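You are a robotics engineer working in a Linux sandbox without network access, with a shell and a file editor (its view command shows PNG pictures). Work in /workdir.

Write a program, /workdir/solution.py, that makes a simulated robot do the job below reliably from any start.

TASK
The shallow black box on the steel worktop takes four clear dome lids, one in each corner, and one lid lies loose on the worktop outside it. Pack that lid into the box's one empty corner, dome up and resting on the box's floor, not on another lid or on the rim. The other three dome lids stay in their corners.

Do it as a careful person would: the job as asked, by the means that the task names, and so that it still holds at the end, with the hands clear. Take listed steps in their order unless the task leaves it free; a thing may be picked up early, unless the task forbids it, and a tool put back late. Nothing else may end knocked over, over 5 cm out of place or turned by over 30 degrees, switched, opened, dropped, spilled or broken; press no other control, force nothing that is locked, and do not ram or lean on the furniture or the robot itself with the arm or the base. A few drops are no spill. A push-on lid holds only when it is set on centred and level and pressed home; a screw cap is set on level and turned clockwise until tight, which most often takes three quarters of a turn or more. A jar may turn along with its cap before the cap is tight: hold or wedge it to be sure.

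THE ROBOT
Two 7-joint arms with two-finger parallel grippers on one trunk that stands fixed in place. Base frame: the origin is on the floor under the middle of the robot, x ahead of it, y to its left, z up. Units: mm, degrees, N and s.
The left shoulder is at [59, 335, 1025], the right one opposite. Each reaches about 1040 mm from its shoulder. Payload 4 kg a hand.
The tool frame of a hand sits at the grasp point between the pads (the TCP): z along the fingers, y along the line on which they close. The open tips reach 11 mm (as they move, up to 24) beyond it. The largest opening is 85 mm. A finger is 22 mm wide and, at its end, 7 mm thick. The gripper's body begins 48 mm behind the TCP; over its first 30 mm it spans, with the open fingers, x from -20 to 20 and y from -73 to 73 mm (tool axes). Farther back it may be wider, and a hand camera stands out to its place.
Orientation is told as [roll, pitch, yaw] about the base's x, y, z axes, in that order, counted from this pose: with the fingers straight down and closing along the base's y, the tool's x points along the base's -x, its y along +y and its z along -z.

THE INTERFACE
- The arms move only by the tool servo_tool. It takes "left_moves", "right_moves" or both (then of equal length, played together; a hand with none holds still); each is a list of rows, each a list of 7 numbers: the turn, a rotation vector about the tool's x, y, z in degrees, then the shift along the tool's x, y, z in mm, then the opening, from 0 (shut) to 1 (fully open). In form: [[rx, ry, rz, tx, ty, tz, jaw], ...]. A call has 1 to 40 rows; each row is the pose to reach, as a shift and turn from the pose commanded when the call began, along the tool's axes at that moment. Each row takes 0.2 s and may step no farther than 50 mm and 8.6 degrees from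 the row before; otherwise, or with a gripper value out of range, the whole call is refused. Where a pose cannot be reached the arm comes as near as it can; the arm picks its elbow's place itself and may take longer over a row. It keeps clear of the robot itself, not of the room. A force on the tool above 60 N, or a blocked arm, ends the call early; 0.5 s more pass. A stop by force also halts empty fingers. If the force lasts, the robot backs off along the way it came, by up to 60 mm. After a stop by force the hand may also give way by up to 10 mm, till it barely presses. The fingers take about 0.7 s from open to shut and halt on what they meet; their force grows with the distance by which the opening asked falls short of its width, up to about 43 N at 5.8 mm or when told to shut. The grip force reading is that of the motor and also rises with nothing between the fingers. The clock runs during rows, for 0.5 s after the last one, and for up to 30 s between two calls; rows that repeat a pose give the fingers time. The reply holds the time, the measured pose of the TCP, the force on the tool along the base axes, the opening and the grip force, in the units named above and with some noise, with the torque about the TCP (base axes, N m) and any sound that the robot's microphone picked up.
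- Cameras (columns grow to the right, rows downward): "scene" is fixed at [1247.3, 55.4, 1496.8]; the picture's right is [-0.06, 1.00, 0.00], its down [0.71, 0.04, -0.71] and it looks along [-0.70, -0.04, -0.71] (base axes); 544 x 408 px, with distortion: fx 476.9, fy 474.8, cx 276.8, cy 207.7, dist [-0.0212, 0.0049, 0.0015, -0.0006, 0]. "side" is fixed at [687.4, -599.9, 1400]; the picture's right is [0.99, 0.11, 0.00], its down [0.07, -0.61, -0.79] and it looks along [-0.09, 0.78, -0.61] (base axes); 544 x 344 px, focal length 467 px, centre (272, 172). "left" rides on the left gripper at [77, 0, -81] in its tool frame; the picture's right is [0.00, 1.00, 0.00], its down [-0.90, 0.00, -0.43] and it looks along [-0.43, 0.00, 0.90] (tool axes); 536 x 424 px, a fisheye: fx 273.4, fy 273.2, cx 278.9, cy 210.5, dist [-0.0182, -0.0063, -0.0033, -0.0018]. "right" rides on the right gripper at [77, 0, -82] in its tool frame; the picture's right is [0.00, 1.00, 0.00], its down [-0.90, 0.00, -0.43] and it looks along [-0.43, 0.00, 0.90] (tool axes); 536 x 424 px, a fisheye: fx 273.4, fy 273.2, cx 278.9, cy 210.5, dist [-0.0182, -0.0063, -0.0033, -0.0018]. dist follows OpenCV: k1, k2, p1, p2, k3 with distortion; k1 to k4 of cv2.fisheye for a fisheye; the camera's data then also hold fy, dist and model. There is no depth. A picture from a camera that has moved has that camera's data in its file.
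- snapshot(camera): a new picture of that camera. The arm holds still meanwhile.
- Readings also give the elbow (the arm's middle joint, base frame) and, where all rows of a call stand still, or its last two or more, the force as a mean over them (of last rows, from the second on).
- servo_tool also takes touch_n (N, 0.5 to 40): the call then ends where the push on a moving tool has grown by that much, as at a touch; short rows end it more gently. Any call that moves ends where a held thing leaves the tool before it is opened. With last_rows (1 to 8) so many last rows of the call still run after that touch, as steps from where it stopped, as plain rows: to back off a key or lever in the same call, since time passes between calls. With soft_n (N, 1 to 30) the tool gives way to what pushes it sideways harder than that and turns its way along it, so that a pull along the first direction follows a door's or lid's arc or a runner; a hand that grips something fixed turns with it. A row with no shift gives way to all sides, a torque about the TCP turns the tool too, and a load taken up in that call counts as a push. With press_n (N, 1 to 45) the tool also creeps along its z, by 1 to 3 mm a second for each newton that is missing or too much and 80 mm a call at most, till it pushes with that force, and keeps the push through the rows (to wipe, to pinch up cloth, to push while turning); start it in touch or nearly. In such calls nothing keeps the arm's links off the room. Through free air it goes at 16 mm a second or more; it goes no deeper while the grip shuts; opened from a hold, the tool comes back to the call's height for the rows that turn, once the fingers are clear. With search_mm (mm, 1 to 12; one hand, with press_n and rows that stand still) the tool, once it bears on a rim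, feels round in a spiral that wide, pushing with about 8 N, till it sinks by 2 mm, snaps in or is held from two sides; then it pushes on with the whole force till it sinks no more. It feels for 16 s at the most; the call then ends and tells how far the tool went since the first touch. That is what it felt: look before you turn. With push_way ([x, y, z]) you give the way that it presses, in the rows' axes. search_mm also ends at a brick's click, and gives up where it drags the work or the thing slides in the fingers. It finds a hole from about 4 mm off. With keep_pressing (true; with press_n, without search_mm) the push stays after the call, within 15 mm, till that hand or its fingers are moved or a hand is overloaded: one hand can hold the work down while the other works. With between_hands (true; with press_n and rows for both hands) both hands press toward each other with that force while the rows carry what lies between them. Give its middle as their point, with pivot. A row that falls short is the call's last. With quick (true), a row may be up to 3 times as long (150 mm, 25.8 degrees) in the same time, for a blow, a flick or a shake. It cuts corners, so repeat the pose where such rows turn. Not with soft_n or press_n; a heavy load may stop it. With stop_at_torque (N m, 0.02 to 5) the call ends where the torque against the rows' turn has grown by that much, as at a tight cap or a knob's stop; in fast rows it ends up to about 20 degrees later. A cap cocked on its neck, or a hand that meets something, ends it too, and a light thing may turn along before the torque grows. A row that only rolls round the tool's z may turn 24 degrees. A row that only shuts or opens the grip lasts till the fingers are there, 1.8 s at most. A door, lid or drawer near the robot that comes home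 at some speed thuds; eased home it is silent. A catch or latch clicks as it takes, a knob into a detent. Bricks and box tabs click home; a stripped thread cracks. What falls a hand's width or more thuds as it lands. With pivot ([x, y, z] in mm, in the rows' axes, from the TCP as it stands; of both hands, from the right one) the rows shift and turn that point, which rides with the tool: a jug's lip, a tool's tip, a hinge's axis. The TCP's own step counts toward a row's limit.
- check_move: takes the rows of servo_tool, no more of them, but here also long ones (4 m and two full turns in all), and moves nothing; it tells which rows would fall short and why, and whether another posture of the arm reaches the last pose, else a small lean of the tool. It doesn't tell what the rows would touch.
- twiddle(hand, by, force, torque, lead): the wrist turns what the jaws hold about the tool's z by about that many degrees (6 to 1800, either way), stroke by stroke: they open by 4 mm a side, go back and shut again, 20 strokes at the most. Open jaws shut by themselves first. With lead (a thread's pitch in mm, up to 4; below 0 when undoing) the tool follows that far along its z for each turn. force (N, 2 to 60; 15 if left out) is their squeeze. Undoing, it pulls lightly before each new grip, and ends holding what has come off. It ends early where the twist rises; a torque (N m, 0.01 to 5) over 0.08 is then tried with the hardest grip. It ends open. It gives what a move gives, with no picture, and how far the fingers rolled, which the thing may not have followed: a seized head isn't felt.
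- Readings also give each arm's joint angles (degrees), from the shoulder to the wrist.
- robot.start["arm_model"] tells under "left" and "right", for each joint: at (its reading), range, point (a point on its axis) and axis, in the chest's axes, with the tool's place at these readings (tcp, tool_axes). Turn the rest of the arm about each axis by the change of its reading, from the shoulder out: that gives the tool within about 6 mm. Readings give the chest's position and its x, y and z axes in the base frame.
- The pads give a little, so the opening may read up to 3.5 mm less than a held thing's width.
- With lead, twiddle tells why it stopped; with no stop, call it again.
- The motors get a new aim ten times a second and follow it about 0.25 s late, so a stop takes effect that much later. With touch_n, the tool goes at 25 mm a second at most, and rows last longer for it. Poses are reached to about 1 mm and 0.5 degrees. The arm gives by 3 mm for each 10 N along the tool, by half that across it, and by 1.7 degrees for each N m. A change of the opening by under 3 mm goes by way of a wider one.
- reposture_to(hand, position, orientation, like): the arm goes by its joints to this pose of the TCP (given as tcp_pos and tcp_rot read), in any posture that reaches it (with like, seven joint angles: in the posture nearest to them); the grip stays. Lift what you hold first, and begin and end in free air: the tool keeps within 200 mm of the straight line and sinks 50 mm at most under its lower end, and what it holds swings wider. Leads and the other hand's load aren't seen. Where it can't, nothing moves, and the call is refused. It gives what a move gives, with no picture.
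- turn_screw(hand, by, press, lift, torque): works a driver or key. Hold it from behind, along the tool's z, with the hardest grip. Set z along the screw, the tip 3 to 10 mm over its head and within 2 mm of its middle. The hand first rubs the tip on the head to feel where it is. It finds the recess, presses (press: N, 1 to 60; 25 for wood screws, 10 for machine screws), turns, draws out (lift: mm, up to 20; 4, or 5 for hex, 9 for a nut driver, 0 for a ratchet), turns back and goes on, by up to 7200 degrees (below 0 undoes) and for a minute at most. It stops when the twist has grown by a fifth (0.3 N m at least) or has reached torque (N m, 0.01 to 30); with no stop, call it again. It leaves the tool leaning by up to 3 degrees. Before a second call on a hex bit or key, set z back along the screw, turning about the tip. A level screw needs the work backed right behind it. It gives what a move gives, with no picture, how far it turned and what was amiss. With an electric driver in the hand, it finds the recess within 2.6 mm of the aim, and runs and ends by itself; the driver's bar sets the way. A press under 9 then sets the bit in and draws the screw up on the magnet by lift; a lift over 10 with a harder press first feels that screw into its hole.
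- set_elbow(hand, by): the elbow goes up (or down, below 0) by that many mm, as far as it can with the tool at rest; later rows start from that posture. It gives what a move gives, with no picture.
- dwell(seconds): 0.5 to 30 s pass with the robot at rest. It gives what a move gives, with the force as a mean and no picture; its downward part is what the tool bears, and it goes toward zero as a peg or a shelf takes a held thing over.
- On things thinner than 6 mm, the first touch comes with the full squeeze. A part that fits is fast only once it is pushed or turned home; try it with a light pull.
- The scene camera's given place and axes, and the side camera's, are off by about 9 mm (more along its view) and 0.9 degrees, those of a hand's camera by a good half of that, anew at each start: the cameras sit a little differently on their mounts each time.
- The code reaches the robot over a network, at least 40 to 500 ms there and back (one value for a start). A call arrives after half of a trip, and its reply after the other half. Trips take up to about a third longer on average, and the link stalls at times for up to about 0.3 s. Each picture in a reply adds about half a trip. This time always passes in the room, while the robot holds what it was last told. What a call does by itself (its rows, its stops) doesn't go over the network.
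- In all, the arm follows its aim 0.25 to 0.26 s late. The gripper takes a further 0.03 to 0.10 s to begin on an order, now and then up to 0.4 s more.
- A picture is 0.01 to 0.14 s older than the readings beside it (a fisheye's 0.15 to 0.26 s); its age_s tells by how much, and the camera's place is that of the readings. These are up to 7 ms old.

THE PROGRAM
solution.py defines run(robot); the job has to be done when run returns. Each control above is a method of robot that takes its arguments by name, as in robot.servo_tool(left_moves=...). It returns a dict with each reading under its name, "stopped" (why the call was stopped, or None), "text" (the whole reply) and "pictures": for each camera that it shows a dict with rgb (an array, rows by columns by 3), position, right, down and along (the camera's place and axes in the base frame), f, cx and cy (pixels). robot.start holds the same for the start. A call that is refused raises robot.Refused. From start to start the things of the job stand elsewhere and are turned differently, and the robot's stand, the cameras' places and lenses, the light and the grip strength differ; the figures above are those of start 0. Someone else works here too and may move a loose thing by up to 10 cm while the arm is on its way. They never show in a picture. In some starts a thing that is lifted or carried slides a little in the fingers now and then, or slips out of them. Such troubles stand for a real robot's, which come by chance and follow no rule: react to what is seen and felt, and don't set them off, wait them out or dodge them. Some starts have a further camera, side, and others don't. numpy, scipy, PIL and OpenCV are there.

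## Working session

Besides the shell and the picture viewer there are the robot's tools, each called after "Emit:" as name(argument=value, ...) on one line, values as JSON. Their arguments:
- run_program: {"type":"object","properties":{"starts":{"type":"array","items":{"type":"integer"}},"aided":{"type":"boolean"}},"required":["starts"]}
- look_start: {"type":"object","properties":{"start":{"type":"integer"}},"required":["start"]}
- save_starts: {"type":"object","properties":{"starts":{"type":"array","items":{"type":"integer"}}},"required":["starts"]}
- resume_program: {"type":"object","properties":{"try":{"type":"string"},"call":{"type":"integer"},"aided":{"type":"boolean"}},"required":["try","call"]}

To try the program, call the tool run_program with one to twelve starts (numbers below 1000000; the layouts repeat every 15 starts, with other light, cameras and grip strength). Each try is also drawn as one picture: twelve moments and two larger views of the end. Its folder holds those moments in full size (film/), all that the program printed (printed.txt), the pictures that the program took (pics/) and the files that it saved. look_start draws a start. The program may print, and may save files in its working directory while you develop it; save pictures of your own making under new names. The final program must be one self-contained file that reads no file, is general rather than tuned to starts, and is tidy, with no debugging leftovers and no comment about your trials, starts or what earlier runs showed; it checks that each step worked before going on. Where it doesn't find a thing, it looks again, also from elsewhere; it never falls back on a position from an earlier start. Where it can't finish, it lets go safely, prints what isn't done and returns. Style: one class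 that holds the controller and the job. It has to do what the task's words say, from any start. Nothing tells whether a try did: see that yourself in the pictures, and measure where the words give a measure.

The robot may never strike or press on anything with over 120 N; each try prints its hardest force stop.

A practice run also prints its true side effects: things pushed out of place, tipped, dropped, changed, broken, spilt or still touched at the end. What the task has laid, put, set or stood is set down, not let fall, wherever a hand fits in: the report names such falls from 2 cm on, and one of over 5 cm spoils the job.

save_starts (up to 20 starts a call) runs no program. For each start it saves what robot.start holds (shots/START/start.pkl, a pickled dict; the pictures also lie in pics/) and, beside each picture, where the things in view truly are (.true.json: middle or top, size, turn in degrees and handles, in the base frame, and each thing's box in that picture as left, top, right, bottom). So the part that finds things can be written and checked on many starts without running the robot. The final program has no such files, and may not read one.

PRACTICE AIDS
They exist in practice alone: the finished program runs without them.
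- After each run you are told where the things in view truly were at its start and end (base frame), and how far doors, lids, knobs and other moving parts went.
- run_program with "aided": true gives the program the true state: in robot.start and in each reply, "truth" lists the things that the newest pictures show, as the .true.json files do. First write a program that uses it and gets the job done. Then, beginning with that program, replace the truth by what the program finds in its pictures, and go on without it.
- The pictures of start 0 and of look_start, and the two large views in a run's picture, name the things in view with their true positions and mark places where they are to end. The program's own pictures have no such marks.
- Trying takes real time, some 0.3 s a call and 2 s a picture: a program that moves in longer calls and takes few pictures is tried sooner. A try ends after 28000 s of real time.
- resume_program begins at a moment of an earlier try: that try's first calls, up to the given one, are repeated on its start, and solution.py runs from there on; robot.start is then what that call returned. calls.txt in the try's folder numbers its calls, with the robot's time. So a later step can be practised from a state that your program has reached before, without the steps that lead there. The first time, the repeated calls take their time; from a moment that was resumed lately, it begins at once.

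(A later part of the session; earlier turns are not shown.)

View /workdir/runs/007_start0/film.png

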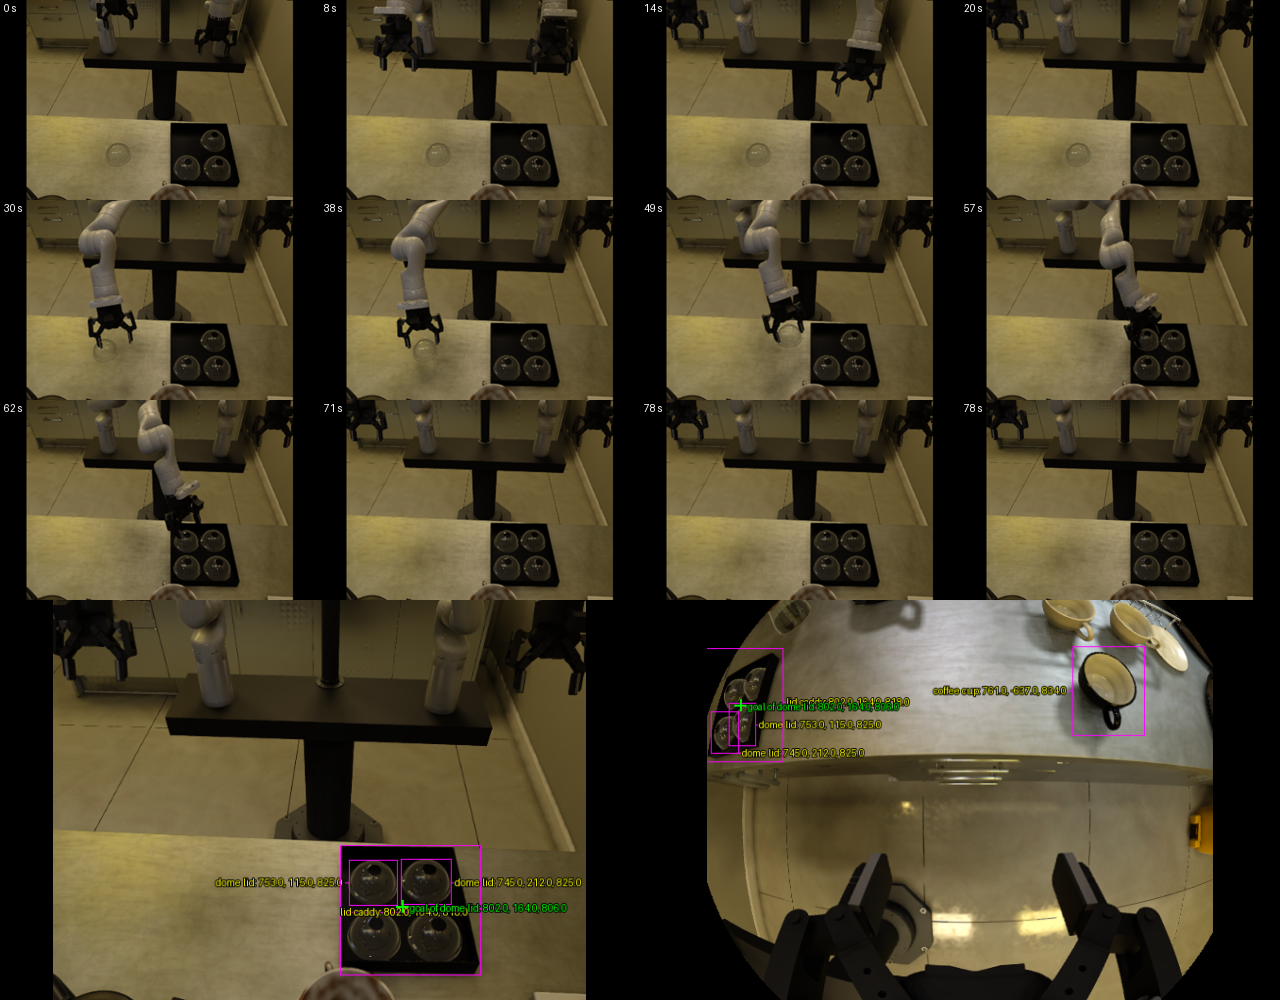

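```bash
cd /workdir; cat runs/007_start0/trace.txt; ls runs/007_start0/pics runs/007_start0/film
```

```text
  #1 t4.0 left 9 [505.0, 203.2, 1031.2] [0.0, -0.1, -179.8] op 85.2 0.0 F [-0.5, -0.3, 0.5]  
  #1 t4.0 right 9 [433.1, -154.7, 1084.4] [0.0, 0.2, 179.9] op 85.3 0.0 F [-0.5, -0.3, 1.0]  
  #2 t7.6 left 11 [688.5, 227.5, 1082.0] [0.0, 40.1, 179.8] op 85.2 0.0 F [0.8, 0.0, -0.7]  
  #2 t7.6 right 11 [690.5, -231.1, 1078.5] [-0.2, 39.6, 179.8] op 85.3 0.1 F [0.2, -0.4, 0.5]  
  #3 snap left pic1 [([820.0, -122.0, 822.0], 0, 800.0), ([745.0, 212.0, 825.0], 0, 803.0), ([855.0, 216.0, 825.0], 0, 803.0), ([859.0, 116.0, 825.0], 0, 803.0)]
  #4 snap right pic2 [([820.0, -122.0, 822.0], 0, 800.0)]
  #5 t12.2 right 10 [519.1, -398.4, 1081.2] [0.2, 30.4, -179.4] op 85.3 0.2 F [0.3, -0.8, 0.9]  
  #6 t13.8 left 5 [729.4, 182.6, 1017.9] [0.0, 32.0, 167.2] op 85.2 0.0 F [0.4, -0.9, -0.5]  
  #7 snap left pic3 [([820.0, -122.0, 822.0], 0, 800.0)]
see_box (True, array([802.7, 163.7,   1.9]))
see_packed_lids {0: array([55.9, 50.3,  3. ]), 1: array([-55.5,  50.2,   3. ]), 3: array([ 56. , -50.5,   3. ])}
  #8 t20.0 left 13 [519.3, 399.2, 1079.7] [0.2, 29.9, 180.0] op 85.2 0.1 F [-0.5, 0.1, 0.2]  
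  #9 t23.8 right 16 [766.8, -137.7, 969.9] [0.0, 31.8, -164.6] op 85.3 0.1 F [-0.2, -0.1, 0.2]  
  #10 snap right pic4 [([820.0, -122.0, 822.0], 0, 800.0)]
confirm_lid [ 821.  -120.9  800. ]
plan_carry namespace(hand='right', lean=30, height=11.0, spot=None)
  #11 t30.1 right 7 [825.7, -118.4, 888.9] [-0.2, 30.1, -164.0] op 85.3 0.0 F [0.4, -0.7, 0.1]  
  #12 snap right pic5 [([806.0, -170.0, 822.0], 0, 800.0)]
  #13 t32.3 right 4 [809.0, -172.0, 890.7] [-0.1, 30.2, -167.7] op 85.3 0.0 F [-0.1, 0.0, 0.0]  
  #14 snap right pic6 [([806.0, -170.0, 822.0], 0, 800.0)]
  #15 t34.2 right 3 [810.4, -170.0, 889.7] [0.4, 29.6, -167.4] op 85.3 0.0 F [0.2, -0.4, -0.4]  
  #16 snap right pic7 [([806.0, -170.0, 822.0], 0, 800.0)]
hover_over_lid (np.float64(12.490603543843005), array([ 805.4, -170.3,  800. ]))
  #17 t37.8 right 11 [808.6, -168.9, 856.0] [-0.1, 30.1, -167.7] op 85.3 0.1 F [-0.7, -0.4, 0.2]  
  #18 snap right pic8 [([806.0, -170.0, 822.0], 0, 800.0)]
  #19 t40.9 right 9 [810.3, -169.7, 825.6] [-0.1, 30.1, -167.7] op 85.3 0.0 F [1.1, -0.5, -0.2]  
  #20 snap right pic9 [([806.0, -170.0, 822.0], 0, 800.0)]
  #21 t43.1 right 2 [810.6, -170.1, 826.2] [0.0, 30.2, -167.7] op 79.8 40.3 F [0.4, -0.2, 0.6]  
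  #22 t44.5 right 4 [810.1, -168.9, 844.3] [-0.1, 30.2, -167.7] op 79.8 40.0 F [0.2, -0.2, 0.1]  
  #23 snap right pic10 [([806.0, -170.0, 840.0], 1, 818.0)]
see_held_lid (array([-17.7,  -0.5,  18.9]), array([ 804.3, -169.7,  819. ]))
pick_up 
  #24 t47.5 right 10 [780.3, -13.9, 841.7] [-0.1, 30.1, -148.4] op 79.8 39.9 F [0.4, 0.8, 0.0]  
  #25 t49.3 right 6 [780.7, -13.7, 882.0] [-0.1, 30.2, -148.5] op 79.8 40.1 F [0.1, -0.1, -0.6]  
  #26 snap right pic11 [([777.0, -16.0, 878.0], 1, 855.0)]
see_held_lid (array([-17.8,  -0.5,  19.2]), array([775.5, -16.3, 856.5]))
see_box (True, array([802.5, 164.8,   1.9]))
  #27 t52.1 right 9 [754.3, 118.5, 882.7] [-0.3, 29.7, -131.8] op 79.8 39.7 F [0.4, 0.9, 0.4]  
  #28 snap right pic12 [([751.0, 115.0, 879.0], 1, 856.0)]
see_held_lid (array([-17.8,  -0.5,  19.2]), array([749.9, 114.4, 857.2]))
see_box (True, array([802.5, 164.5,   1.9]))
  #29 t53.6 right 3 [755.8, 119.4, 881.3] [0.1, 30.1, -132.1] op 79.8 41.1 F [-0.2, -0.2, -0.5]  
  #30 t56.9 right 13 [754.9, 119.1, 835.4] [0.1, 30.1, -132.1] op 79.8 39.9 F [0.3, 0.4, -0.4]  
  #31 t59.1 right 11 [756.3, 118.9, 829.1] [0.2, 30.1, -132.1] op 79.3 39.9 F [-0.8, -0.3, 0.2] stopped in row 8 (right hand): the force on the tool changed by as much as was asked; the commanded pose now l 
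  #32 t60.3 right 2 [755.4, 118.6, 829.0] [0.2, 30.1, -132.1] op 85.0 0.1 F [-0.5, 0.6, 0.9]  
  #33 t62.3 right 7 [756.1, 118.3, 889.2] [0.2, 30.1, -132.1] op 85.0 0.1 F [-0.1, -0.4, 0.4]  
  #34 t63.4 right 2 [756.0, 118.4, 888.9] [0.2, 30.1, -132.1] op 85.0 0.0 F [-0.5, -0.7, -0.1]  
set_down True
work_round False
  #35 t65.6 right 8 [754.7, 118.7, 965.1] [0.2, 30.1, -132.1] op 85.0 0.0 F [-1.2, -0.1, 0.6]  
  #36 t71.0 right 23 [524.0, -401.8, 1079.2] [-0.3, 30.1, 180.0] op 85.0 0.0 F [0.3, 0.0, 0.1]  
  #37 t74.3 left 13 [727.5, 180.4, 1018.3] [-0.1, 32.1, 167.0] op 85.2 0.0 F [0.1, -0.3, 0.8]  
  #38 snap left pic13 [([753.0, 115.0, 825.0], 0, 803.0)]
see_box (True, array([802.8, 163.4,   1.8]))
see_packed_lids {0: array([55.9, 50.3,  3. ]), 1: array([-55.5,  50.2,   3. ]), 2: array([-50.8, -47.8,   3. ]), 3: array([ 55.9, -50.5,   3. ])}
work_round True
  #39 t78.3 left 13 [519.2, 401.9, 1081.0] [0.2, 29.8, 179.8] op 85.2 0.1 F [-0.9, -0.4, -0.2]  
  #39 t78.3 right 13 [519.3, -399.2, 1081.2] [0.3, 29.7, -179.8] op 85.0 0.0 F [-0.4, 0.3, -0.8]  
runs/007_start0/film:
00_0s.png
01_8s.png
02_14s.png
03_20s.png
04_30s.png
05_38s.png
06_49s.png
07_57s.png
08_62s.png
09_71s.png
10_78s.png
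11_78s.png

runs/007_start0/pics:
000_left.json
000_left.png
000_right.json
000_right.png
000_scene.json
000_scene.png
000_side.json
000_side.png
004_left.json
004_left.png
005_right.json
005_right.png
009_left.json
009_left.png
013_right.json
013_right.png
016_right.json
016_right.png
018_right.json
018_right.png
020_right.json
020_right.png
023_right.json
023_right.png
025_right.json
025_right.png
029_right.json
029_right.png
033_right.json
033_right.png
035_right.json
035_right.png
048_left.json
048_left.png
```

Emit:
run_program(starts=[1,2,3,4,5,6,7], aided=true)

```text
start 1: the program ran to its end; ended at 120 s after 56 calls; force stops 0; side effects: none; picture: runs/008_start1/film.png
truly, at the start (base frame, mm): dome lid middle [808.0, -329.0, 822.0], turned -158.0 degrees; lid caddy middle [852.0, 292.0, 818.0], turned -102.0 degrees; dome lid middle [792.0, 249.0, 825.0], turned -102.0 degrees
truly, at the end (base frame, mm): dome lid middle [816.0, 353.0, 825.0], turned -85.0 degrees; lid caddy middle [852.0, 292.0, 818.0], turned -102.0 degrees; dome lid middle [792.0, 249.0, 825.0], turned -102.0 degrees; coffee cup middle [811.0, -587.0, 834.0], turned -178.0 degrees
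truly, parts that move: kettle switch turns from 0 (shut) to 14 (open) degrees: 0 at the start, 0 to 0 on the way, 0 at the end; kettle lid turns from 0 (shut) to 82 (open) degrees: -0 at the start, -0 to -0 on the way, -0 at the end
Done: four lids stand in the box.

start 2: the program ran to its end; ended at 138 s after 74 calls; force stops 0; side effects: none; picture: runs/008_start2/film.png
truly, at the start (base frame, mm): dome lid middle [803.0, -130.0, 822.0], turned -83.0 degrees; lid caddy middle [773.0, 253.0, 818.0], turned -176.0 degrees; dome lid middle [715.0, 299.0, 825.0], turned -176.0 degrees; dome lid middle [722.0, 199.0, 825.0], turned -176.0 degrees; dome lid middle [831.0, 207.0, 825.0], turned -176.0 degrees; coffee cup middle [761.0, -587.0, 834.0], turned -178.0 degrees
truly, at the end (base frame, mm): dome lid middle [826.0, 304.0, 825.0], turned -148.0 degrees; lid caddy middle [773.0, 253.0, 818.0], turned -176.0 degrees; dome lid middle [715.0, 299.0, 825.0], turned -176.0 degrees; dome lid middle [722.0, 199.0, 825.0], turned -176.0 degrees; coffee cup middle [761.0, -587.0, 834.0], turned -178.0 degrees; dome lid middle [831.0, 207.0, 825.0], turned -176.0 degrees
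truly, parts that move: kettle switch turns from 0 (shut) to 14 (open) degrees: 0 at the start, 0 to 0 on the way, 0 at the end; kettle lid turns from 0 (shut) to 82 (open) degrees: -0 at the start, -0 to -0 on the way, -0 at the end
Setback: the lid slipped out of the fingers
Setback: the lid slipped out of the fingers
Setback: the lid slipped out of the fingers
Done: four lids stand in the box.

start 3: the program ran to its end; ended at 78 s after 37 calls; force stops 0; side effects: none; picture: runs/008_start3/film.png
truly, at the start (base frame, mm): dome lid middle [766.0, -25.0, 822.0], turned -31.0 degrees; lid caddy middle [808.0, 373.0, 818.0], turned 120.0 degrees; dome lid middle [737.0, 395.0, 825.0], turned 120.0 degrees; dome lid middle [793.0, 300.0, 825.0], turned 120.0 degrees; dome lid middle [824.0, 446.0, 825.0], turned 120.0 degrees; coffee cup middle [811.0, -537.0, 834.0], turned -178.0 degrees
truly, at the end (base frame, mm): dome lid middle [878.0, 352.0, 825.0], turned -15.0 degrees; lid caddy middle [808.0, 373.0, 818.0], turned 120.0 degrees; dome lid middle [737.0, 395.0, 825.0], turned 120.0 degrees; dome lid middle [793.0, 300.0, 825.0], turned 120.0 degrees; dome lid middle [824.0, 446.0, 825.0], turned 120.0 degrees; coffee cup middle [811.0, -537.0, 834.0], turned -178.0 degrees
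truly, parts that move: kettle switch turns from 0 (shut) to 14 (open) degrees: 0 at the start, 0 to 0 on the way, 0 at the end; kettle lid turns from 0 (shut) to 82 (open) degrees: -0 at the start, -0 to -0 on the way, -0 at the end
Done: four lids stand in the box.

start 4: the program ran to its end; ended at 89 s after 39 calls; force stops 0; side effects: none; picture: runs/008_start4/film.png
truly, at the start (base frame, mm): dome lid middle [777.0, -207.0, 822.0], turned 65.0 degrees; lid caddy middle [792.0, 77.0, 818.0], turned 7.0 degrees; dome lid middle [732.0, 120.0, 825.0], turned 6.0 degrees
truly, at the end (base frame, mm): dome lid middle [745.0, 23.0, 825.0], turned 116.0 degrees; lid caddy middle [792.0, 77.0, 818.0], turned 6.0 degrees; dome lid middle [732.0, 120.0, 825.0], turned 6.0 degrees
truly, parts that move: kettle switch turns from 0 (shut) to 14 (open) degrees: 0 at the start, 0 to 0 on the way, 0 at the end; kettle lid turns from 0 (shut) to 82 (open) degrees: -0 at the start, -0 to -0 on the way, -0 at the end
Done: four lids stand in the box.

start 5: the program ran to its end; ended at 118 s after 59 calls; force stops 0; side effects: none; picture: runs/008_start5/film.png
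truly, at the start (base frame, mm): dome lid middle [853.0, -204.0, 822.0], turned 100.0 degrees; lid caddy middle [901.0, 291.0, 818.0], turned -11.0 degrees; dome lid middle [857.0, 351.0, 825.0], turned -11.0 degrees
truly, at the end (base frame, mm): dome lid middle [839.0, 245.0, 825.0], turned 147.0 degrees; lid caddy middle [901.0, 291.0, 818.0], turned -11.0 degrees; dome lid middle [857.0, 351.0, 825.0], turned -11.0 degrees; coffee cup middle [861.0, -537.0, 834.0], turned -178.0 degrees
truly, parts that move: kettle switch turns from 0 (shut) to 14 (open) degrees: 0 at the start, 0 to 0 on the way, 0 at the end; kettle lid turns from 0 (shut) to 82 (open) degrees: -0 at the start, -0 to -0 on the way, -0 at the end
Setback: the lid slipped out of the fingers
Done: four lids stand in the box.

start 6: the program ran to its end; ended at 107 s after 58 calls; force stops 0; side effects: none; picture: runs/008_start6/film.png
truly, at the start (base frame, mm): dome lid middle [829.0, -258.0, 822.0], turned -46.0 degrees; lid caddy middle [903.0, 309.0, 818.0], turned 6.0 degrees; dome lid middle [843.0, 353.0, 825.0], turned 6.0 degrees
truly, at the end (base frame, mm): dome lid middle [856.0, 256.0, 825.0], turned -47.0 degrees; lid caddy middle [903.0, 309.0, 818.0], turned 6.0 degrees; dome lid middle [843.0, 353.0, 825.0], turned 6.0 degrees
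truly, parts that move: kettle switch turns from 0 (shut) to 14 (open) degrees: 0 at the start, 0 to 0 on the way, 0 at the end; kettle lid turns from 0 (shut) to 82 (open) degrees: -0 at the start, -0 to -0 on the way, -0 at the end
Done: four lids stand in the box.

start 7: the program ran to its end; ended at 87 s after 34 calls; force stops 0; side effects: none; picture: runs/008_start7/film.png
truly, at the start (base frame, mm): dome lid middle [797.0, -180.0, 822.0], turned -99.0 degrees; lid caddy middle [866.0, 116.0, 818.0], turned 95.0 degrees; dome lid middle [811.0, 166.0, 825.0], turned 95.0 degrees; dome lid middle [821.0, 57.0, 825.0], turned 95.0 degrees
truly, at the end (base frame, mm): dome lid middle [918.0, 67.0, 825.0], turned -92.0 degrees; lid caddy middle [866.0, 116.0, 818.0], turned 95.0 degrees; dome lid middle [811.0, 166.0, 825.0], turned 95.0 degrees
truly, parts that move: kettle switch turns from 0 (shut) to 14 (open) degrees: 0 at the start, 0 to 0 on the way, 0 at the end; kettle lid turns from 0 (shut) to 82 (open) degrees: -0 at the start, -0 to -0 on the way, -0 at the end
Done: four lids stand in the box.
```

```bash
cd /workdir; cut -c1-210 runs/008_start2/trace.txt | sed -n 10,200p
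```

```text
see_box (True, array([774.6, 253.6,   4.1]))
see_packed_lids {1: array([-55.7,  50.5,   3. ]), 2: array([-55.4, -50.8,   3. ]), 3: array([ 56. , -50.6,   3. ])}
  #8 t19.1 left 10 [518.6, 399.8, 1081.3] [-0.3, 29.6, 179.9] op 85.3 0.0 F [0.4, -0.2, -0.7]  
  #9 t22.7 right 15 [749.4, -145.8, 968.9] [0.2, 31.9, -164.6] op 85.2 0.1 F [0.1, 0.3, 0.1]  
  #10 snap right pic4 [([803.0, -130.0, 822.0], 0, 800.0)]
confirm_lid [ 806.4 -129.2  800. ]
plan_carry namespace(hand='left', lean=36, height=11.0, spot=None)
  #11 t29.3 right 15 [521.3, -398.7, 1081.0] [0.1, 30.1, -179.8] op 85.2 0.1 F [0.6, -0.4, -0.8]  
  #12 t36.6 left 34 [809.2, -130.5, 890.3] [0.0, 36.2, 148.4] op 85.3 0.0 F [0.2, 0.3, 0.5]  
  #13 snap left pic5 [([803.0, -130.0, 822.0], 0, 800.0)]
  #14 t38.4 left 3 [805.5, -131.2, 890.8] [0.0, 36.2, 147.9] op 85.3 0.1 F [0.6, -0.1, -0.1]  
  #15 snap left pic6 [([803.0, -130.0, 822.0], 0, 800.0)]
hover_over_lid (np.float64(-32.06429499779612), array([ 802.6, -129.9,  800. ]))
  #16 t41.7 left 11 [804.6, -131.4, 855.5] [-0.1, 35.8, 147.4] op 85.3 0.0 F [0.1, -0.3, 1.1]  
  #17 snap left pic7 [([803.0, -130.0, 822.0], 0, 800.0)]
  #18 t44.6 left 9 [806.0, -130.9, 825.7] [-0.2, 35.8, 147.8] op 85.3 0.0 F [-0.8, -0.5, 0.7]  
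  #19 snap left pic8 [([803.0, -130.0, 822.0], 0, 800.0)]
  #20 t46.1 left 3 [803.8, -131.2, 827.8] [-0.1, 36.3, 147.9] op 85.3 0.0 F [-0.5, 0.1, -0.7]  
  #21 t47.8 left 2 [803.8, -131.1, 827.9] [-0.1, 36.3, 147.9] op 78.8 14.0 F [0.3, -0.5, 0.0]  
  #22 t49.2 left 4 [802.9, -130.5, 845.5] [-0.1, 36.3, 147.9] op 78.8 13.9 F [0.7, 0.3, 0.4]  
  #23 snap left pic9 [([802.0, -130.0, 840.0], 1, 818.0)]
see_held_lid (array([-17. ,  -0. ,  20.6]), array([ 801.6, -129.7,  818.9]))
pick_up 
  #24 t51.1 left 12 [806.4, -51.9, 843.7] [0.1, 36.1, 163.2] op 72.3 0.0 F [0.6, 0.0, -0.8] stopped in row 6 (left hand): the held thing left the tool; the commanded pose is now the measured one 
work_round SETBACK the lid slipped out of the fingers
  #25 t52.9 left 6 [807.7, -50.7, 891.9] [0.2, 36.1, 163.2] op 72.3 0.0 F [0.1, -0.2, -0.4]  
  #26 t54.0 left 2 [807.7, -50.6, 891.8] [0.2, 36.1, 163.2] op 85.5 0.1 F [0.4, -0.1, 0.0]  
  #27 t57.6 left 15 [696.0, 261.6, 1020.3] [-0.1, 32.0, 173.3] op 85.5 0.0 F [0.7, -0.5, 0.7]  
  #28 snap left pic10 [([820.0, -53.0, 822.0], 0, 800.0)]
see_box (True, array([774.1, 253.6,   4.1]))
see_packed_lids {1: array([-55.5,  50.4,   3. ]), 2: array([-55.2, -50.7,   3. ]), 3: array([ 55.7, -50.4,   3. ])}
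  #29 t60.8 left 10 [521.0, 399.4, 1079.7] [0.2, 30.1, -180.0] op 85.5 0.0 F [-0.2, 0.2, 0.4]  
  #30 t64.8 right 17 [747.7, -72.1, 970.6] [0.2, 32.0, -159.3] op 85.2 0.0 F [-0.1, -0.2, 0.7]  
  #31 snap right pic11 [([820.0, -53.0, 822.0], 0, 800.0)]
confirm_lid [823.8 -52.1 800. ]
plan_carry namespace(hand='left', lean=30, height=11.0, spot=None)
  #32 t71.4 right 17 [522.4, -401.8, 1078.4] [-0.2, 29.9, -179.8] op 85.2 0.2 F [0.3, -0.9, 0.2]  
  #33 t78.4 left 32 [827.6, -52.2, 889.3] [-0.2, 29.9, 153.1] op 85.5 0.0 F [-0.2, -0.3, -1.0]  
  #34 snap left pic12 [([820.0, -53.0, 822.0], 0, 800.0)]
  #35 t80.3 left 3 [824.0, -54.8, 889.9] [-0.1, 30.5, 153.1] op 85.5 0.1 F [-0.4, -0.2, 0.1]  
  #36 snap left pic13 [([820.0, -53.0, 822.0], 0, 800.0)]
hover_over_lid (np.float64(-27.070534428420775), array([819.7, -53.3, 800. ]))
  #37 t83.6 left 11 [823.7, -54.5, 855.0] [0.1, 29.9, 152.8] op 85.5 0.0 F [0.8, -1.4, 0.7]  
  #38 snap left pic14 [([820.0, -53.0, 822.0], 0, 800.0)]
  #39 t86.5 left 9 [823.7, -54.5, 824.8] [0.1, 29.9, 152.8] op 85.5 0.0 F [-0.3, -0.1, -0.1]  
  #40 snap left pic15 [([820.0, -53.0, 822.0], 0, 800.0)]
  #41 t88.1 left 2 [823.8, -54.5, 825.7] [0.1, 29.9, 152.8] op 77.0 10.9 F [0.8, -0.6, -0.3]  
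  #42 t89.4 left 4 [823.2, -55.1, 843.8] [0.2, 29.9, 152.8] op 77.0 11.5 F [-0.2, 0.4, -0.4]  
  #43 snap left pic16 [([820.0, -53.0, 841.0], 1, 818.0)]
see_held_lid (array([-16.1,  -0.2,  18.7]), array([819.1, -52.8, 819.6]))
pick_up 
  #44 t92.2 left 9 [825.3, 80.7, 844.0] [0.1, 29.9, 147.5] op 72.8 0.1 F [-0.2, 0.3, 0.5] stopped in row 9 (left hand): the held thing left the tool; the commanded pose is now the measured one 
work_round SETBACK the lid slipped out of the fingers
  #45 t93.8 left 5 [825.1, 80.2, 890.9] [0.1, 29.9, 147.5] op 72.8 0.0 F [-0.3, -0.1, 0.1]  
  #46 t94.9 left 2 [825.1, 80.3, 890.8] [0.1, 29.9, 147.5] op 85.2 0.0 F [-0.1, 0.8, -0.5]  
  #47 t97.7 left 11 [697.0, 263.2, 1018.5] [0.1, 32.1, 173.5] op 85.2 0.1 F [-0.7, -0.1, -0.5]  
  #48 snap left pic17 [([842.0, 54.0, 822.0], 0, 800.0)]
see_box (True, array([773.8, 253.4,   4. ]))
see_packed_lids {1: array([-55.5,  50.4,   3. ]), 2: array([-55.2, -50.8,   3. ]), 3: array([ 55.9, -50.5,   3. ])}
  #49 t100.5 left 8 [764.7, 100.9, 970.8] [0.0, 32.0, 161.8] op 85.2 0.0 F [-0.6, -0.3, -1.0]  
  #50 snap left pic18 [([842.0, 54.0, 822.0], 0, 800.0)]
confirm_lid [845.   53.1 800. ]
plan_carry namespace(hand='left', lean=30, height=11.0, spot=None)
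  #51 t104.9 left 8 [850.1, 51.4, 889.0] [0.2, 30.0, 160.4] op 85.2 0.0 F [0.9, 1.4, 1.3]  
  #52 snap left pic19 [([842.0, 54.0, 822.0], 0, 800.0)]
  #53 t106.8 left 3 [846.4, 54.1, 891.6] [0.2, 30.1, 160.4] op 85.2 0.1 F [0.2, -0.1, 0.6]  
  #54 snap left pic20 [([842.0, 54.0, 822.0], 0, 800.0)]
hover_over_lid (np.float64(-19.74304871563675), array([841.9,  54.4, 800. ]))
  #55 t110.3 left 11 [844.5, 53.7, 853.9] [-0.5, 29.8, 160.1] op 85.2 0.0 F [0.5, -0.4, 0.1]  
  #56 snap left pic21 [([842.0, 54.0, 822.0], 0, 800.0)]
  #57 t113.2 left 9 [845.5, 52.9, 825.8] [0.0, 30.2, 159.9] op 85.2 0.1 F [-0.3, 0.0, -0.2]  
  #58 snap left pic22 [([842.0, 54.0, 822.0], 0, 800.0)]
  #59 t114.9 left 2 [845.7, 52.8, 826.6] [-0.1, 30.2, 159.9] op 78.0 13.7 F [-0.5, 0.6, -0.3]  
  #60 t116.3 left 4 [845.9, 52.7, 844.2] [-0.1, 30.2, 159.9] op 78.0 13.8 F [-0.6, 0.4, -0.6]  
  #61 snap left pic23 [([843.0, 54.0, 839.0], 0, 818.0)]
see_held_lid (array([-16.5,   0.2,  20.4]), array([842.1,  53.9, 818.3]))
pick_up 
  #62 t117.7 left 3 [843.6, 83.3, 843.9] [0.3, 30.1, 157.4] op 78.0 13.1 F [-0.7, 0.6, -0.8]  
  #63 t119.5 left 6 [844.1, 82.9, 882.0] [0.2, 30.1, 157.4] op 78.0 13.4 F [0.2, -0.9, -0.4]  
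  #64 snap left pic24 [([841.0, 84.0, 877.0], 0, 855.0)]
see_held_lid (array([-16.5,   0.2,  20.4]), array([840.3,  84.2, 856.1]))
see_box (False, array([773.8, 253.4,   4. ]))
  #65 t123.4 left 13 [825.7, 302.0, 882.1] [-0.1, 29.8, 137.8] op 78.0 13.7 F [-0.7, -0.3, -0.6]  
  #66 snap left pic25 [([823.0, 304.0, 877.0], 0, 855.0)]
see_held_lid (array([-16.5,   0.2,  20.4]), array([822.5, 304.7, 856.2]))
see_box (True, array([773.5, 253. ,   4.1]))
  #67 t124.8 left 3 [825.7, 301.7, 882.1] [-0.1, 29.8, 137.8] op 78.0 13.0 F [-0.1, -0.2, 0.8]  
  #68 t128.0 left 13 [827.0, 302.9, 838.1] [-0.1, 29.9, 137.8] op 75.2 0.1 F [0.3, 0.4, 0.0] stopped in row 13 (left hand): the held thing left the tool; the commanded pose is now the measured one 
set_down False
  #69 t129.9 left 7 [827.1, 303.4, 883.5] [-0.1, 29.9, 137.8] op 72.9 0.1 F [0.9, -0.4, 0.7]  
work_round SETBACK the lid slipped out of the fingers
  #70 t131.1 left 3 [827.8, 303.0, 888.4] [-0.1, 29.9, 137.9] op 72.9 0.1 F [-0.3, 0.0, 1.2]  
  #71 t132.2 left 2 [827.1, 303.8, 888.5] [-0.1, 29.9, 137.9] op 84.9 0.1 F [0.2, -0.1, 0.5]  
  #72 t134.6 left 9 [697.7, 261.2, 1020.1] [0.3, 32.2, 173.3] op 84.9 0.0 F [-0.7, 0.2, 0.2]  
  #73 snap left pic26 [([826.0, 304.0, 825.0], 0, 803.0)]
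see_box (True, array([774.3, 252.9,   3.9]))
see_packed_lids {0: array([57.9, 47.2,  3. ]), 1: array([-55.4,  50.6,   3. ]), 2: array([-55.2, -50.9,   3. ]), 3: array([ 56.2, -50.6,   3. ])}
work_round True
  #74 t137.9 left 10 [519.8, 398.2, 1081.7] [-0.2, 30.1, 179.9] op 84.9 0.0 F [-0.9, 0.4, 0.6]  
  #74 t137.9 right 10 [520.0, -399.3, 1080.4] [-0.2, 29.9, 179.8] op 85.2 0.1 F [-0.3, -0.4, -0.3]  
```

```bash
cd /workdir; grep -n -B14 -A12 SETBACK runs/008_start5/trace.txt | cut -c1-210 | head -60; grep -h "slip\|left the\|leaves" runs/008_start*/calls.txt | head
```

```text
63-  #47 snap left pic17 [([879.0, 68.0, 840.0], 1, 817.0)]
64-see_held_lid (array([-18.4,   0.7,  22.6]), array([878.5,  68.1, 815. ]))
65-pick_up 
66-  #48 t97.8 left 4 [871.9, 113.5, 845.4] [0.2, 33.1, 175.7] op 79.4 24.9 F [0.3, 0.2, -0.6]  
67-  #49 t99.8 left 6 [872.6, 113.4, 884.0] [0.2, 33.1, 175.6] op 79.4 25.5 F [-0.8, -0.2, -0.3]  
68-  #50 snap left pic18 [([870.0, 113.0, 880.0], 1, 857.0)]
69-see_held_lid (array([-17. ,   0.4,  19. ]), array([868.7, 113.2, 858.8]))
70-see_box (True, array([901.4, 291.8, 168.6]))
71-  #51 t103.5 left 11 [841.5, 257.6, 881.2] [-0.2, 33.0, -140.9] op 79.4 25.2 F [0.5, 0.6, -0.2]  
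72-  #52 snap left pic19 [([840.0, 255.0, 877.0], 1, 854.0)]
73-see_held_lid (array([-17. ,   0.4,  19. ]), array([838.7, 254.9, 856.1]))
74-see_box (True, array([901. , 290.8, 168.6]))
75-  #53 t105.4 left 3 [843.0, 256.7, 880.5] [-0.2, 33.0, -140.9] op 79.4 25.1 F [0.7, 0.3, 0.4]  
76-  #54 t107.3 left 13 [843.1, 257.3, 865.9] [-0.1, 33.0, -140.9] op 72.5 0.0 F [0.9, 1.2, -0.5] stopped in row 6 (left hand): the held thing left the tool; the commanded pose is now the measured one 
77:set_down SETBACK the lid slipped out of the fingers
78:work_round SETBACK the lid slipped out of the fingers
79-  #55 t108.9 left 4 [843.5, 257.7, 890.3] [-0.1, 33.0, -140.9] op 72.5 0.1 F [0.6, 0.2, 1.0]  
80-  #56 t110.2 left 2 [843.5, 257.6, 890.2] [-0.1, 33.0, -140.9] op 85.2 0.1 F [-0.3, 0.1, 0.4]  
81-  #57 t113.2 left 11 [824.8, 294.4, 1020.5] [0.1, 32.2, 177.1] op 85.2 0.0 F [-0.5, 0.1, 0.6]  
82-  #58 snap left pic20 [([839.0, 245.0, 825.0], 0, 803.0)]
83-see_box (True, array([900.8, 291.1, 168.7]))
84-see_packed_lids {0: array([52.4, 57.5,  3. ]), 1: array([-55.9,  50.3,   3. ]), 2: array([-55.9, -50.3,   3. ]), 3: array([ 55.1, -50.7,   3. ])}
85-work_round True
86-  #59 t117.9 left 14 [518.1, 400.3, 1079.6] [0.1, 29.6, -179.8] op 85.2 0.1 F [0.5, 0.2, 0.1]  
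87-  #59 t117.9 right 14 [520.1, -399.9, 1079.8] [0.2, 30.1, 179.9] op 85.2 0.1 F [-0.2, 0.4, -0.4]  
```

```bash
cd /workdir; for d in runs/007_start0 runs/008_start*; do echo $d; grep -B3 "^pick_up" $d/trace.txt | grep " t[0-9]" | awk '{print $3,$4,$11,$12,$13}' | tr '\n' ';'; echo; done; head -50 runs/008_start2/calls.txt | tail -30 | cut -c1-300
```

```text
runs/007_start0
right 4 op 79.8 40.0;
runs/008_start1
right 4 op 76.4 7.1;left 4 op 76.0 6.7;
runs/008_start2
left 4 op 78.8 13.9;left 4 op 77.0 11.5;left 4 op 78.0 13.8;
runs/008_start3
left 4 op 79.3 33.9;
runs/008_start4
right 4 op 77.0 17.4;
runs/008_start5
right 4 op 79.6 25.2;left 4 op 79.4 25.3;
runs/008_start6
right 4 op 79.3 24.0;left 4 op 79.2 21.8;
runs/008_start7
left 4 op 76.4 19.5;
21 47.8 s servo_tool
22 49.2 s servo_tool
23 49.2 s snapshot
24 51.1 s servo_tool
25 52.9 s servo_tool
26 54.0 s servo_tool
27 57.6 s servo_tool
28 57.6 s snapshot
29 60.8 s servo_tool
30 64.8 s servo_tool
31 64.8 s snapshot
32 71.4 s servo_tool
33 78.4 s servo_tool
34 78.5 s snapshot
35 80.3 s servo_tool
36 80.3 s snapshot
37 83.6 s servo_tool
38 83.7 s snapshot
39 86.5 s servo_tool
40 86.5 s snapshot
41 88.1 s servo_tool
42 89.4 s servo_tool
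43 89.5 s snapshot
44 92.2 s servo_tool
45 93.8 s servo_tool
46 94.9 s servo_tool
47 97.7 s servo_tool
48 97.8 s snapshot
49 100.5 s servo_tool
50 100.6 s snapshot
```

Emit:
run_program(starts=[8,9,10,11,12,13,14], aided=true)

```text
start 8: the program ran to its end; ended at 67 s after 36 calls; force stops 0; side effects: none; picture: runs/009_start8/film.png
truly, at the start (base frame, mm): dome lid middle [801.0, -279.0, 822.0], turned 141.0 degrees; lid caddy middle [823.0, -28.0, 818.0], turned 7.0 degrees; coffee cup middle [811.0, -587.0, 834.0], turned -178.0 degrees
truly, at the end (base frame, mm): dome lid middle [777.0, -83.0, 825.0], turned -167.0 degrees; lid caddy middle [823.0, -28.0, 818.0], turned 7.0 degrees; coffee cup middle [811.0, -587.0, 834.0], turned -178.0 degrees
truly, parts that move: kettle switch turns from 0 (shut) to 14 (open) degrees: 0 at the start, 0 to 0 on the way, 0 at the end; kettle lid turns from 0 (shut) to 82 (open) degrees: -0 at the start, -0 to -0 on the way, -0 at the end
Done: four lids stand in the box.

start 9: the program ran to its end; ended at 134 s after 60 calls; force stops 0; side effects: none; picture: runs/009_start9/film.png
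truly, at the start (base frame, mm): dome lid middle [840.0, -368.0, 822.0], turned -126.0 degrees; lid caddy middle [888.0, 62.0, 818.0], turned 124.0 degrees; dome lid middle [816.0, 79.0, 825.0], turned 124.0 degrees
truly, at the end (base frame, mm): dome lid middle [956.0, 46.0, 825.0], turned -75.0 degrees; lid caddy middle [888.0, 62.0, 818.0], turned 124.0 degrees
truly, parts that move: kettle switch turns from 0 (shut) to 14 (open) degrees: 0 at the start, 0 to 0 on the way, 0 at the end; kettle lid turns from 0 (shut) to 82 (open) degrees: -0 at the start, -0 to -0 on the way, -0 at the end
Done: four lids stand in the box.

start 10: the program ran to its end; ended at 113 s after 58 calls; force stops 0; side effects: none; picture: runs/009_start10/film.png
truly, at the start (base frame, mm): dome lid middle [931.0, -135.0, 822.0], turned 10.0 degrees; lid caddy middle [829.0, 334.0, 818.0], turned 123.0 degrees; dome lid middle [757.0, 353.0, 825.0], turned 123.0 degrees; dome lid middle [817.0, 261.0, 825.0], turned 123.0 degrees
truly, at the end (base frame, mm): dome lid middle [897.0, 316.0, 825.0], turned 37.0 degrees; lid caddy middle [829.0, 334.0, 818.0], turned 123.0 degrees; dome lid middle [757.0, 353.0, 825.0], turned 123.0 degrees; dome lid middle [841.0, 407.0, 825.0], turned 123.0 degrees; dome lid middle [817.0, 261.0, 825.0], turned 123.0 degrees; coffee cup middle [811.0, -587.0, 834.0], turned -178.0 degrees
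truly, parts that move: kettle switch turns from 0 (shut) to 14 (open) degrees: 0 at the start, 0 to 0 on the way, 0 at the end; kettle lid turns from 0 (shut) to 82 (open) degrees: -0 at the start, -0 to -0 on the way, -0 at the end
Done: four lids stand in the box.

start 11: the program ran to its end; ended at 89 s after 39 calls; force stops 0; side effects: none; picture: runs/009_start11/film.png
truly, at the start (base frame, mm): dome lid middle [777.0, -5.0, 822.0], turned 40.0 degrees; lid caddy middle [837.0, 239.0, 818.0], turned -172.0 degrees; dome lid middle [776.0, 281.0, 825.0], turned -172.0 degrees
truly, at the end (base frame, mm): dome lid middle [884.0, 294.0, 825.0], turned 33.0 degrees; lid caddy middle [837.0, 239.0, 818.0], turned -172.0 degrees; dome lid middle [776.0, 281.0, 825.0], turned -172.0 degrees; coffee cup middle [811.0, -587.0, 834.0], turned -178.0 degrees; dome lid middle [790.0, 182.0, 825.0], turned -172.0 degrees
truly, parts that move: kettle switch turns from 0 (shut) to 14 (open) degrees: 0 at the start, 0 to 0 on the way, 0 at the end; kettle lid turns from 0 (shut) to 82 (open) degrees: -0 at the start, -0 to -0 on the way, -0 at the end
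Done: four lids stand in the box.

start 12: the program ran to its end; ended at 58 s after 32 calls; force stops 0; side effects: none; picture: runs/009_start12/film.png
truly, at the start (base frame, mm): dome lid middle [802.0, 63.0, 822.0], turned -37.0 degrees; lid caddy middle [832.0, 321.0, 818.0], turned 94.0 degrees; dome lid middle [779.0, 373.0, 825.0], turned 94.0 degrees; dome lid middle [786.0, 263.0, 825.0], turned 94.0 degrees
truly, at the end (base frame, mm): dome lid middle [884.0, 269.0, 825.0], turned -56.0 degrees; lid caddy middle [832.0, 321.0, 818.0], turned 94.0 degrees; dome lid middle [779.0, 373.0, 825.0], turned 94.0 degrees; dome lid middle [786.0, 263.0, 825.0], turned 94.0 degrees; coffee cup middle [811.0, -587.0, 834.0], turned -178.0 degrees; dome lid middle [878.0, 379.0, 825.0], turned 94.0 degrees
truly, parts that move: kettle switch turns from 0 (shut) to 14 (open) degrees: 0 at the start, 0 to 0 on the way, 0 at the end; kettle lid turns from 0 (shut) to 82 (open) degrees: -0 at the start, -0 to -0 on the way, -0 at the end
Setback: the lid slipped out of the fingers
Done: four lids stand in the box.

start 13: the program ran to its end; ended at 103 s after 52 calls; force stops 0; side effects: none; picture: runs/009_start13/film.png
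truly, at the start (base frame, mm): dome lid middle [812.0, -91.0, 822.0], turned -71.0 degrees; lid caddy middle [830.0, 290.0, 818.0], turned -159.0 degrees; dome lid middle [761.0, 316.0, 825.0], turned -159.0 degrees; dome lid middle [797.0, 223.0, 825.0], turned -159.0 degrees
truly, at the end (base frame, mm): dome lid middle [863.0, 353.0, 825.0], turned -56.0 degrees; lid caddy middle [830.0, 290.0, 818.0], turned -159.0 degrees; dome lid middle [761.0, 316.0, 825.0], turned -159.0 degrees; dome lid middle [797.0, 223.0, 825.0], turned -159.0 degrees
truly, parts that move: kettle switch turns from 0 (shut) to 14 (open) degrees: 0 at the start, 0 to 0 on the way, 0 at the end; kettle lid turns from 0 (shut) to 82 (open) degrees: -0 at the start, -0 to -0 on the way, -0 at the end
Setback: the lid slipped out of the fingers
Done: four lids stand in the box.

start 14: the program ran to its end; ended at 200 s after 99 calls; force stops 0; side effects: none; picture: runs/009_start14/film.png
truly, at the start (base frame, mm): dome lid middle [785.0, -311.0, 822.0], turned 65.0 degrees; lid caddy middle [871.0, 220.0, 818.0], turned -96.0 degrees
truly, at the end (base frame, mm): dome lid middle [831.0, 279.0, 825.0], turned 138.0 degrees; lid caddy middle [871.0, 220.0, 818.0], turned -96.0 degrees; coffee cup middle [811.0, -587.0, 834.0], turned -178.0 degrees
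truly, parts that move: kettle switch turns from 0 (shut) to 14 (open) degrees: 0 at the start, 0 to 0 on the way, 0 at the end; kettle lid turns from 0 (shut) to 82 (open) degrees: -0 at the start, -0 to -0 on the way, -0 at the end
Setback: the lid slipped out of the fingers
Setback: the corner is out of this hand's reach
Setback: the lid slipped out of the fingers
Done: four lids stand in the box.
```

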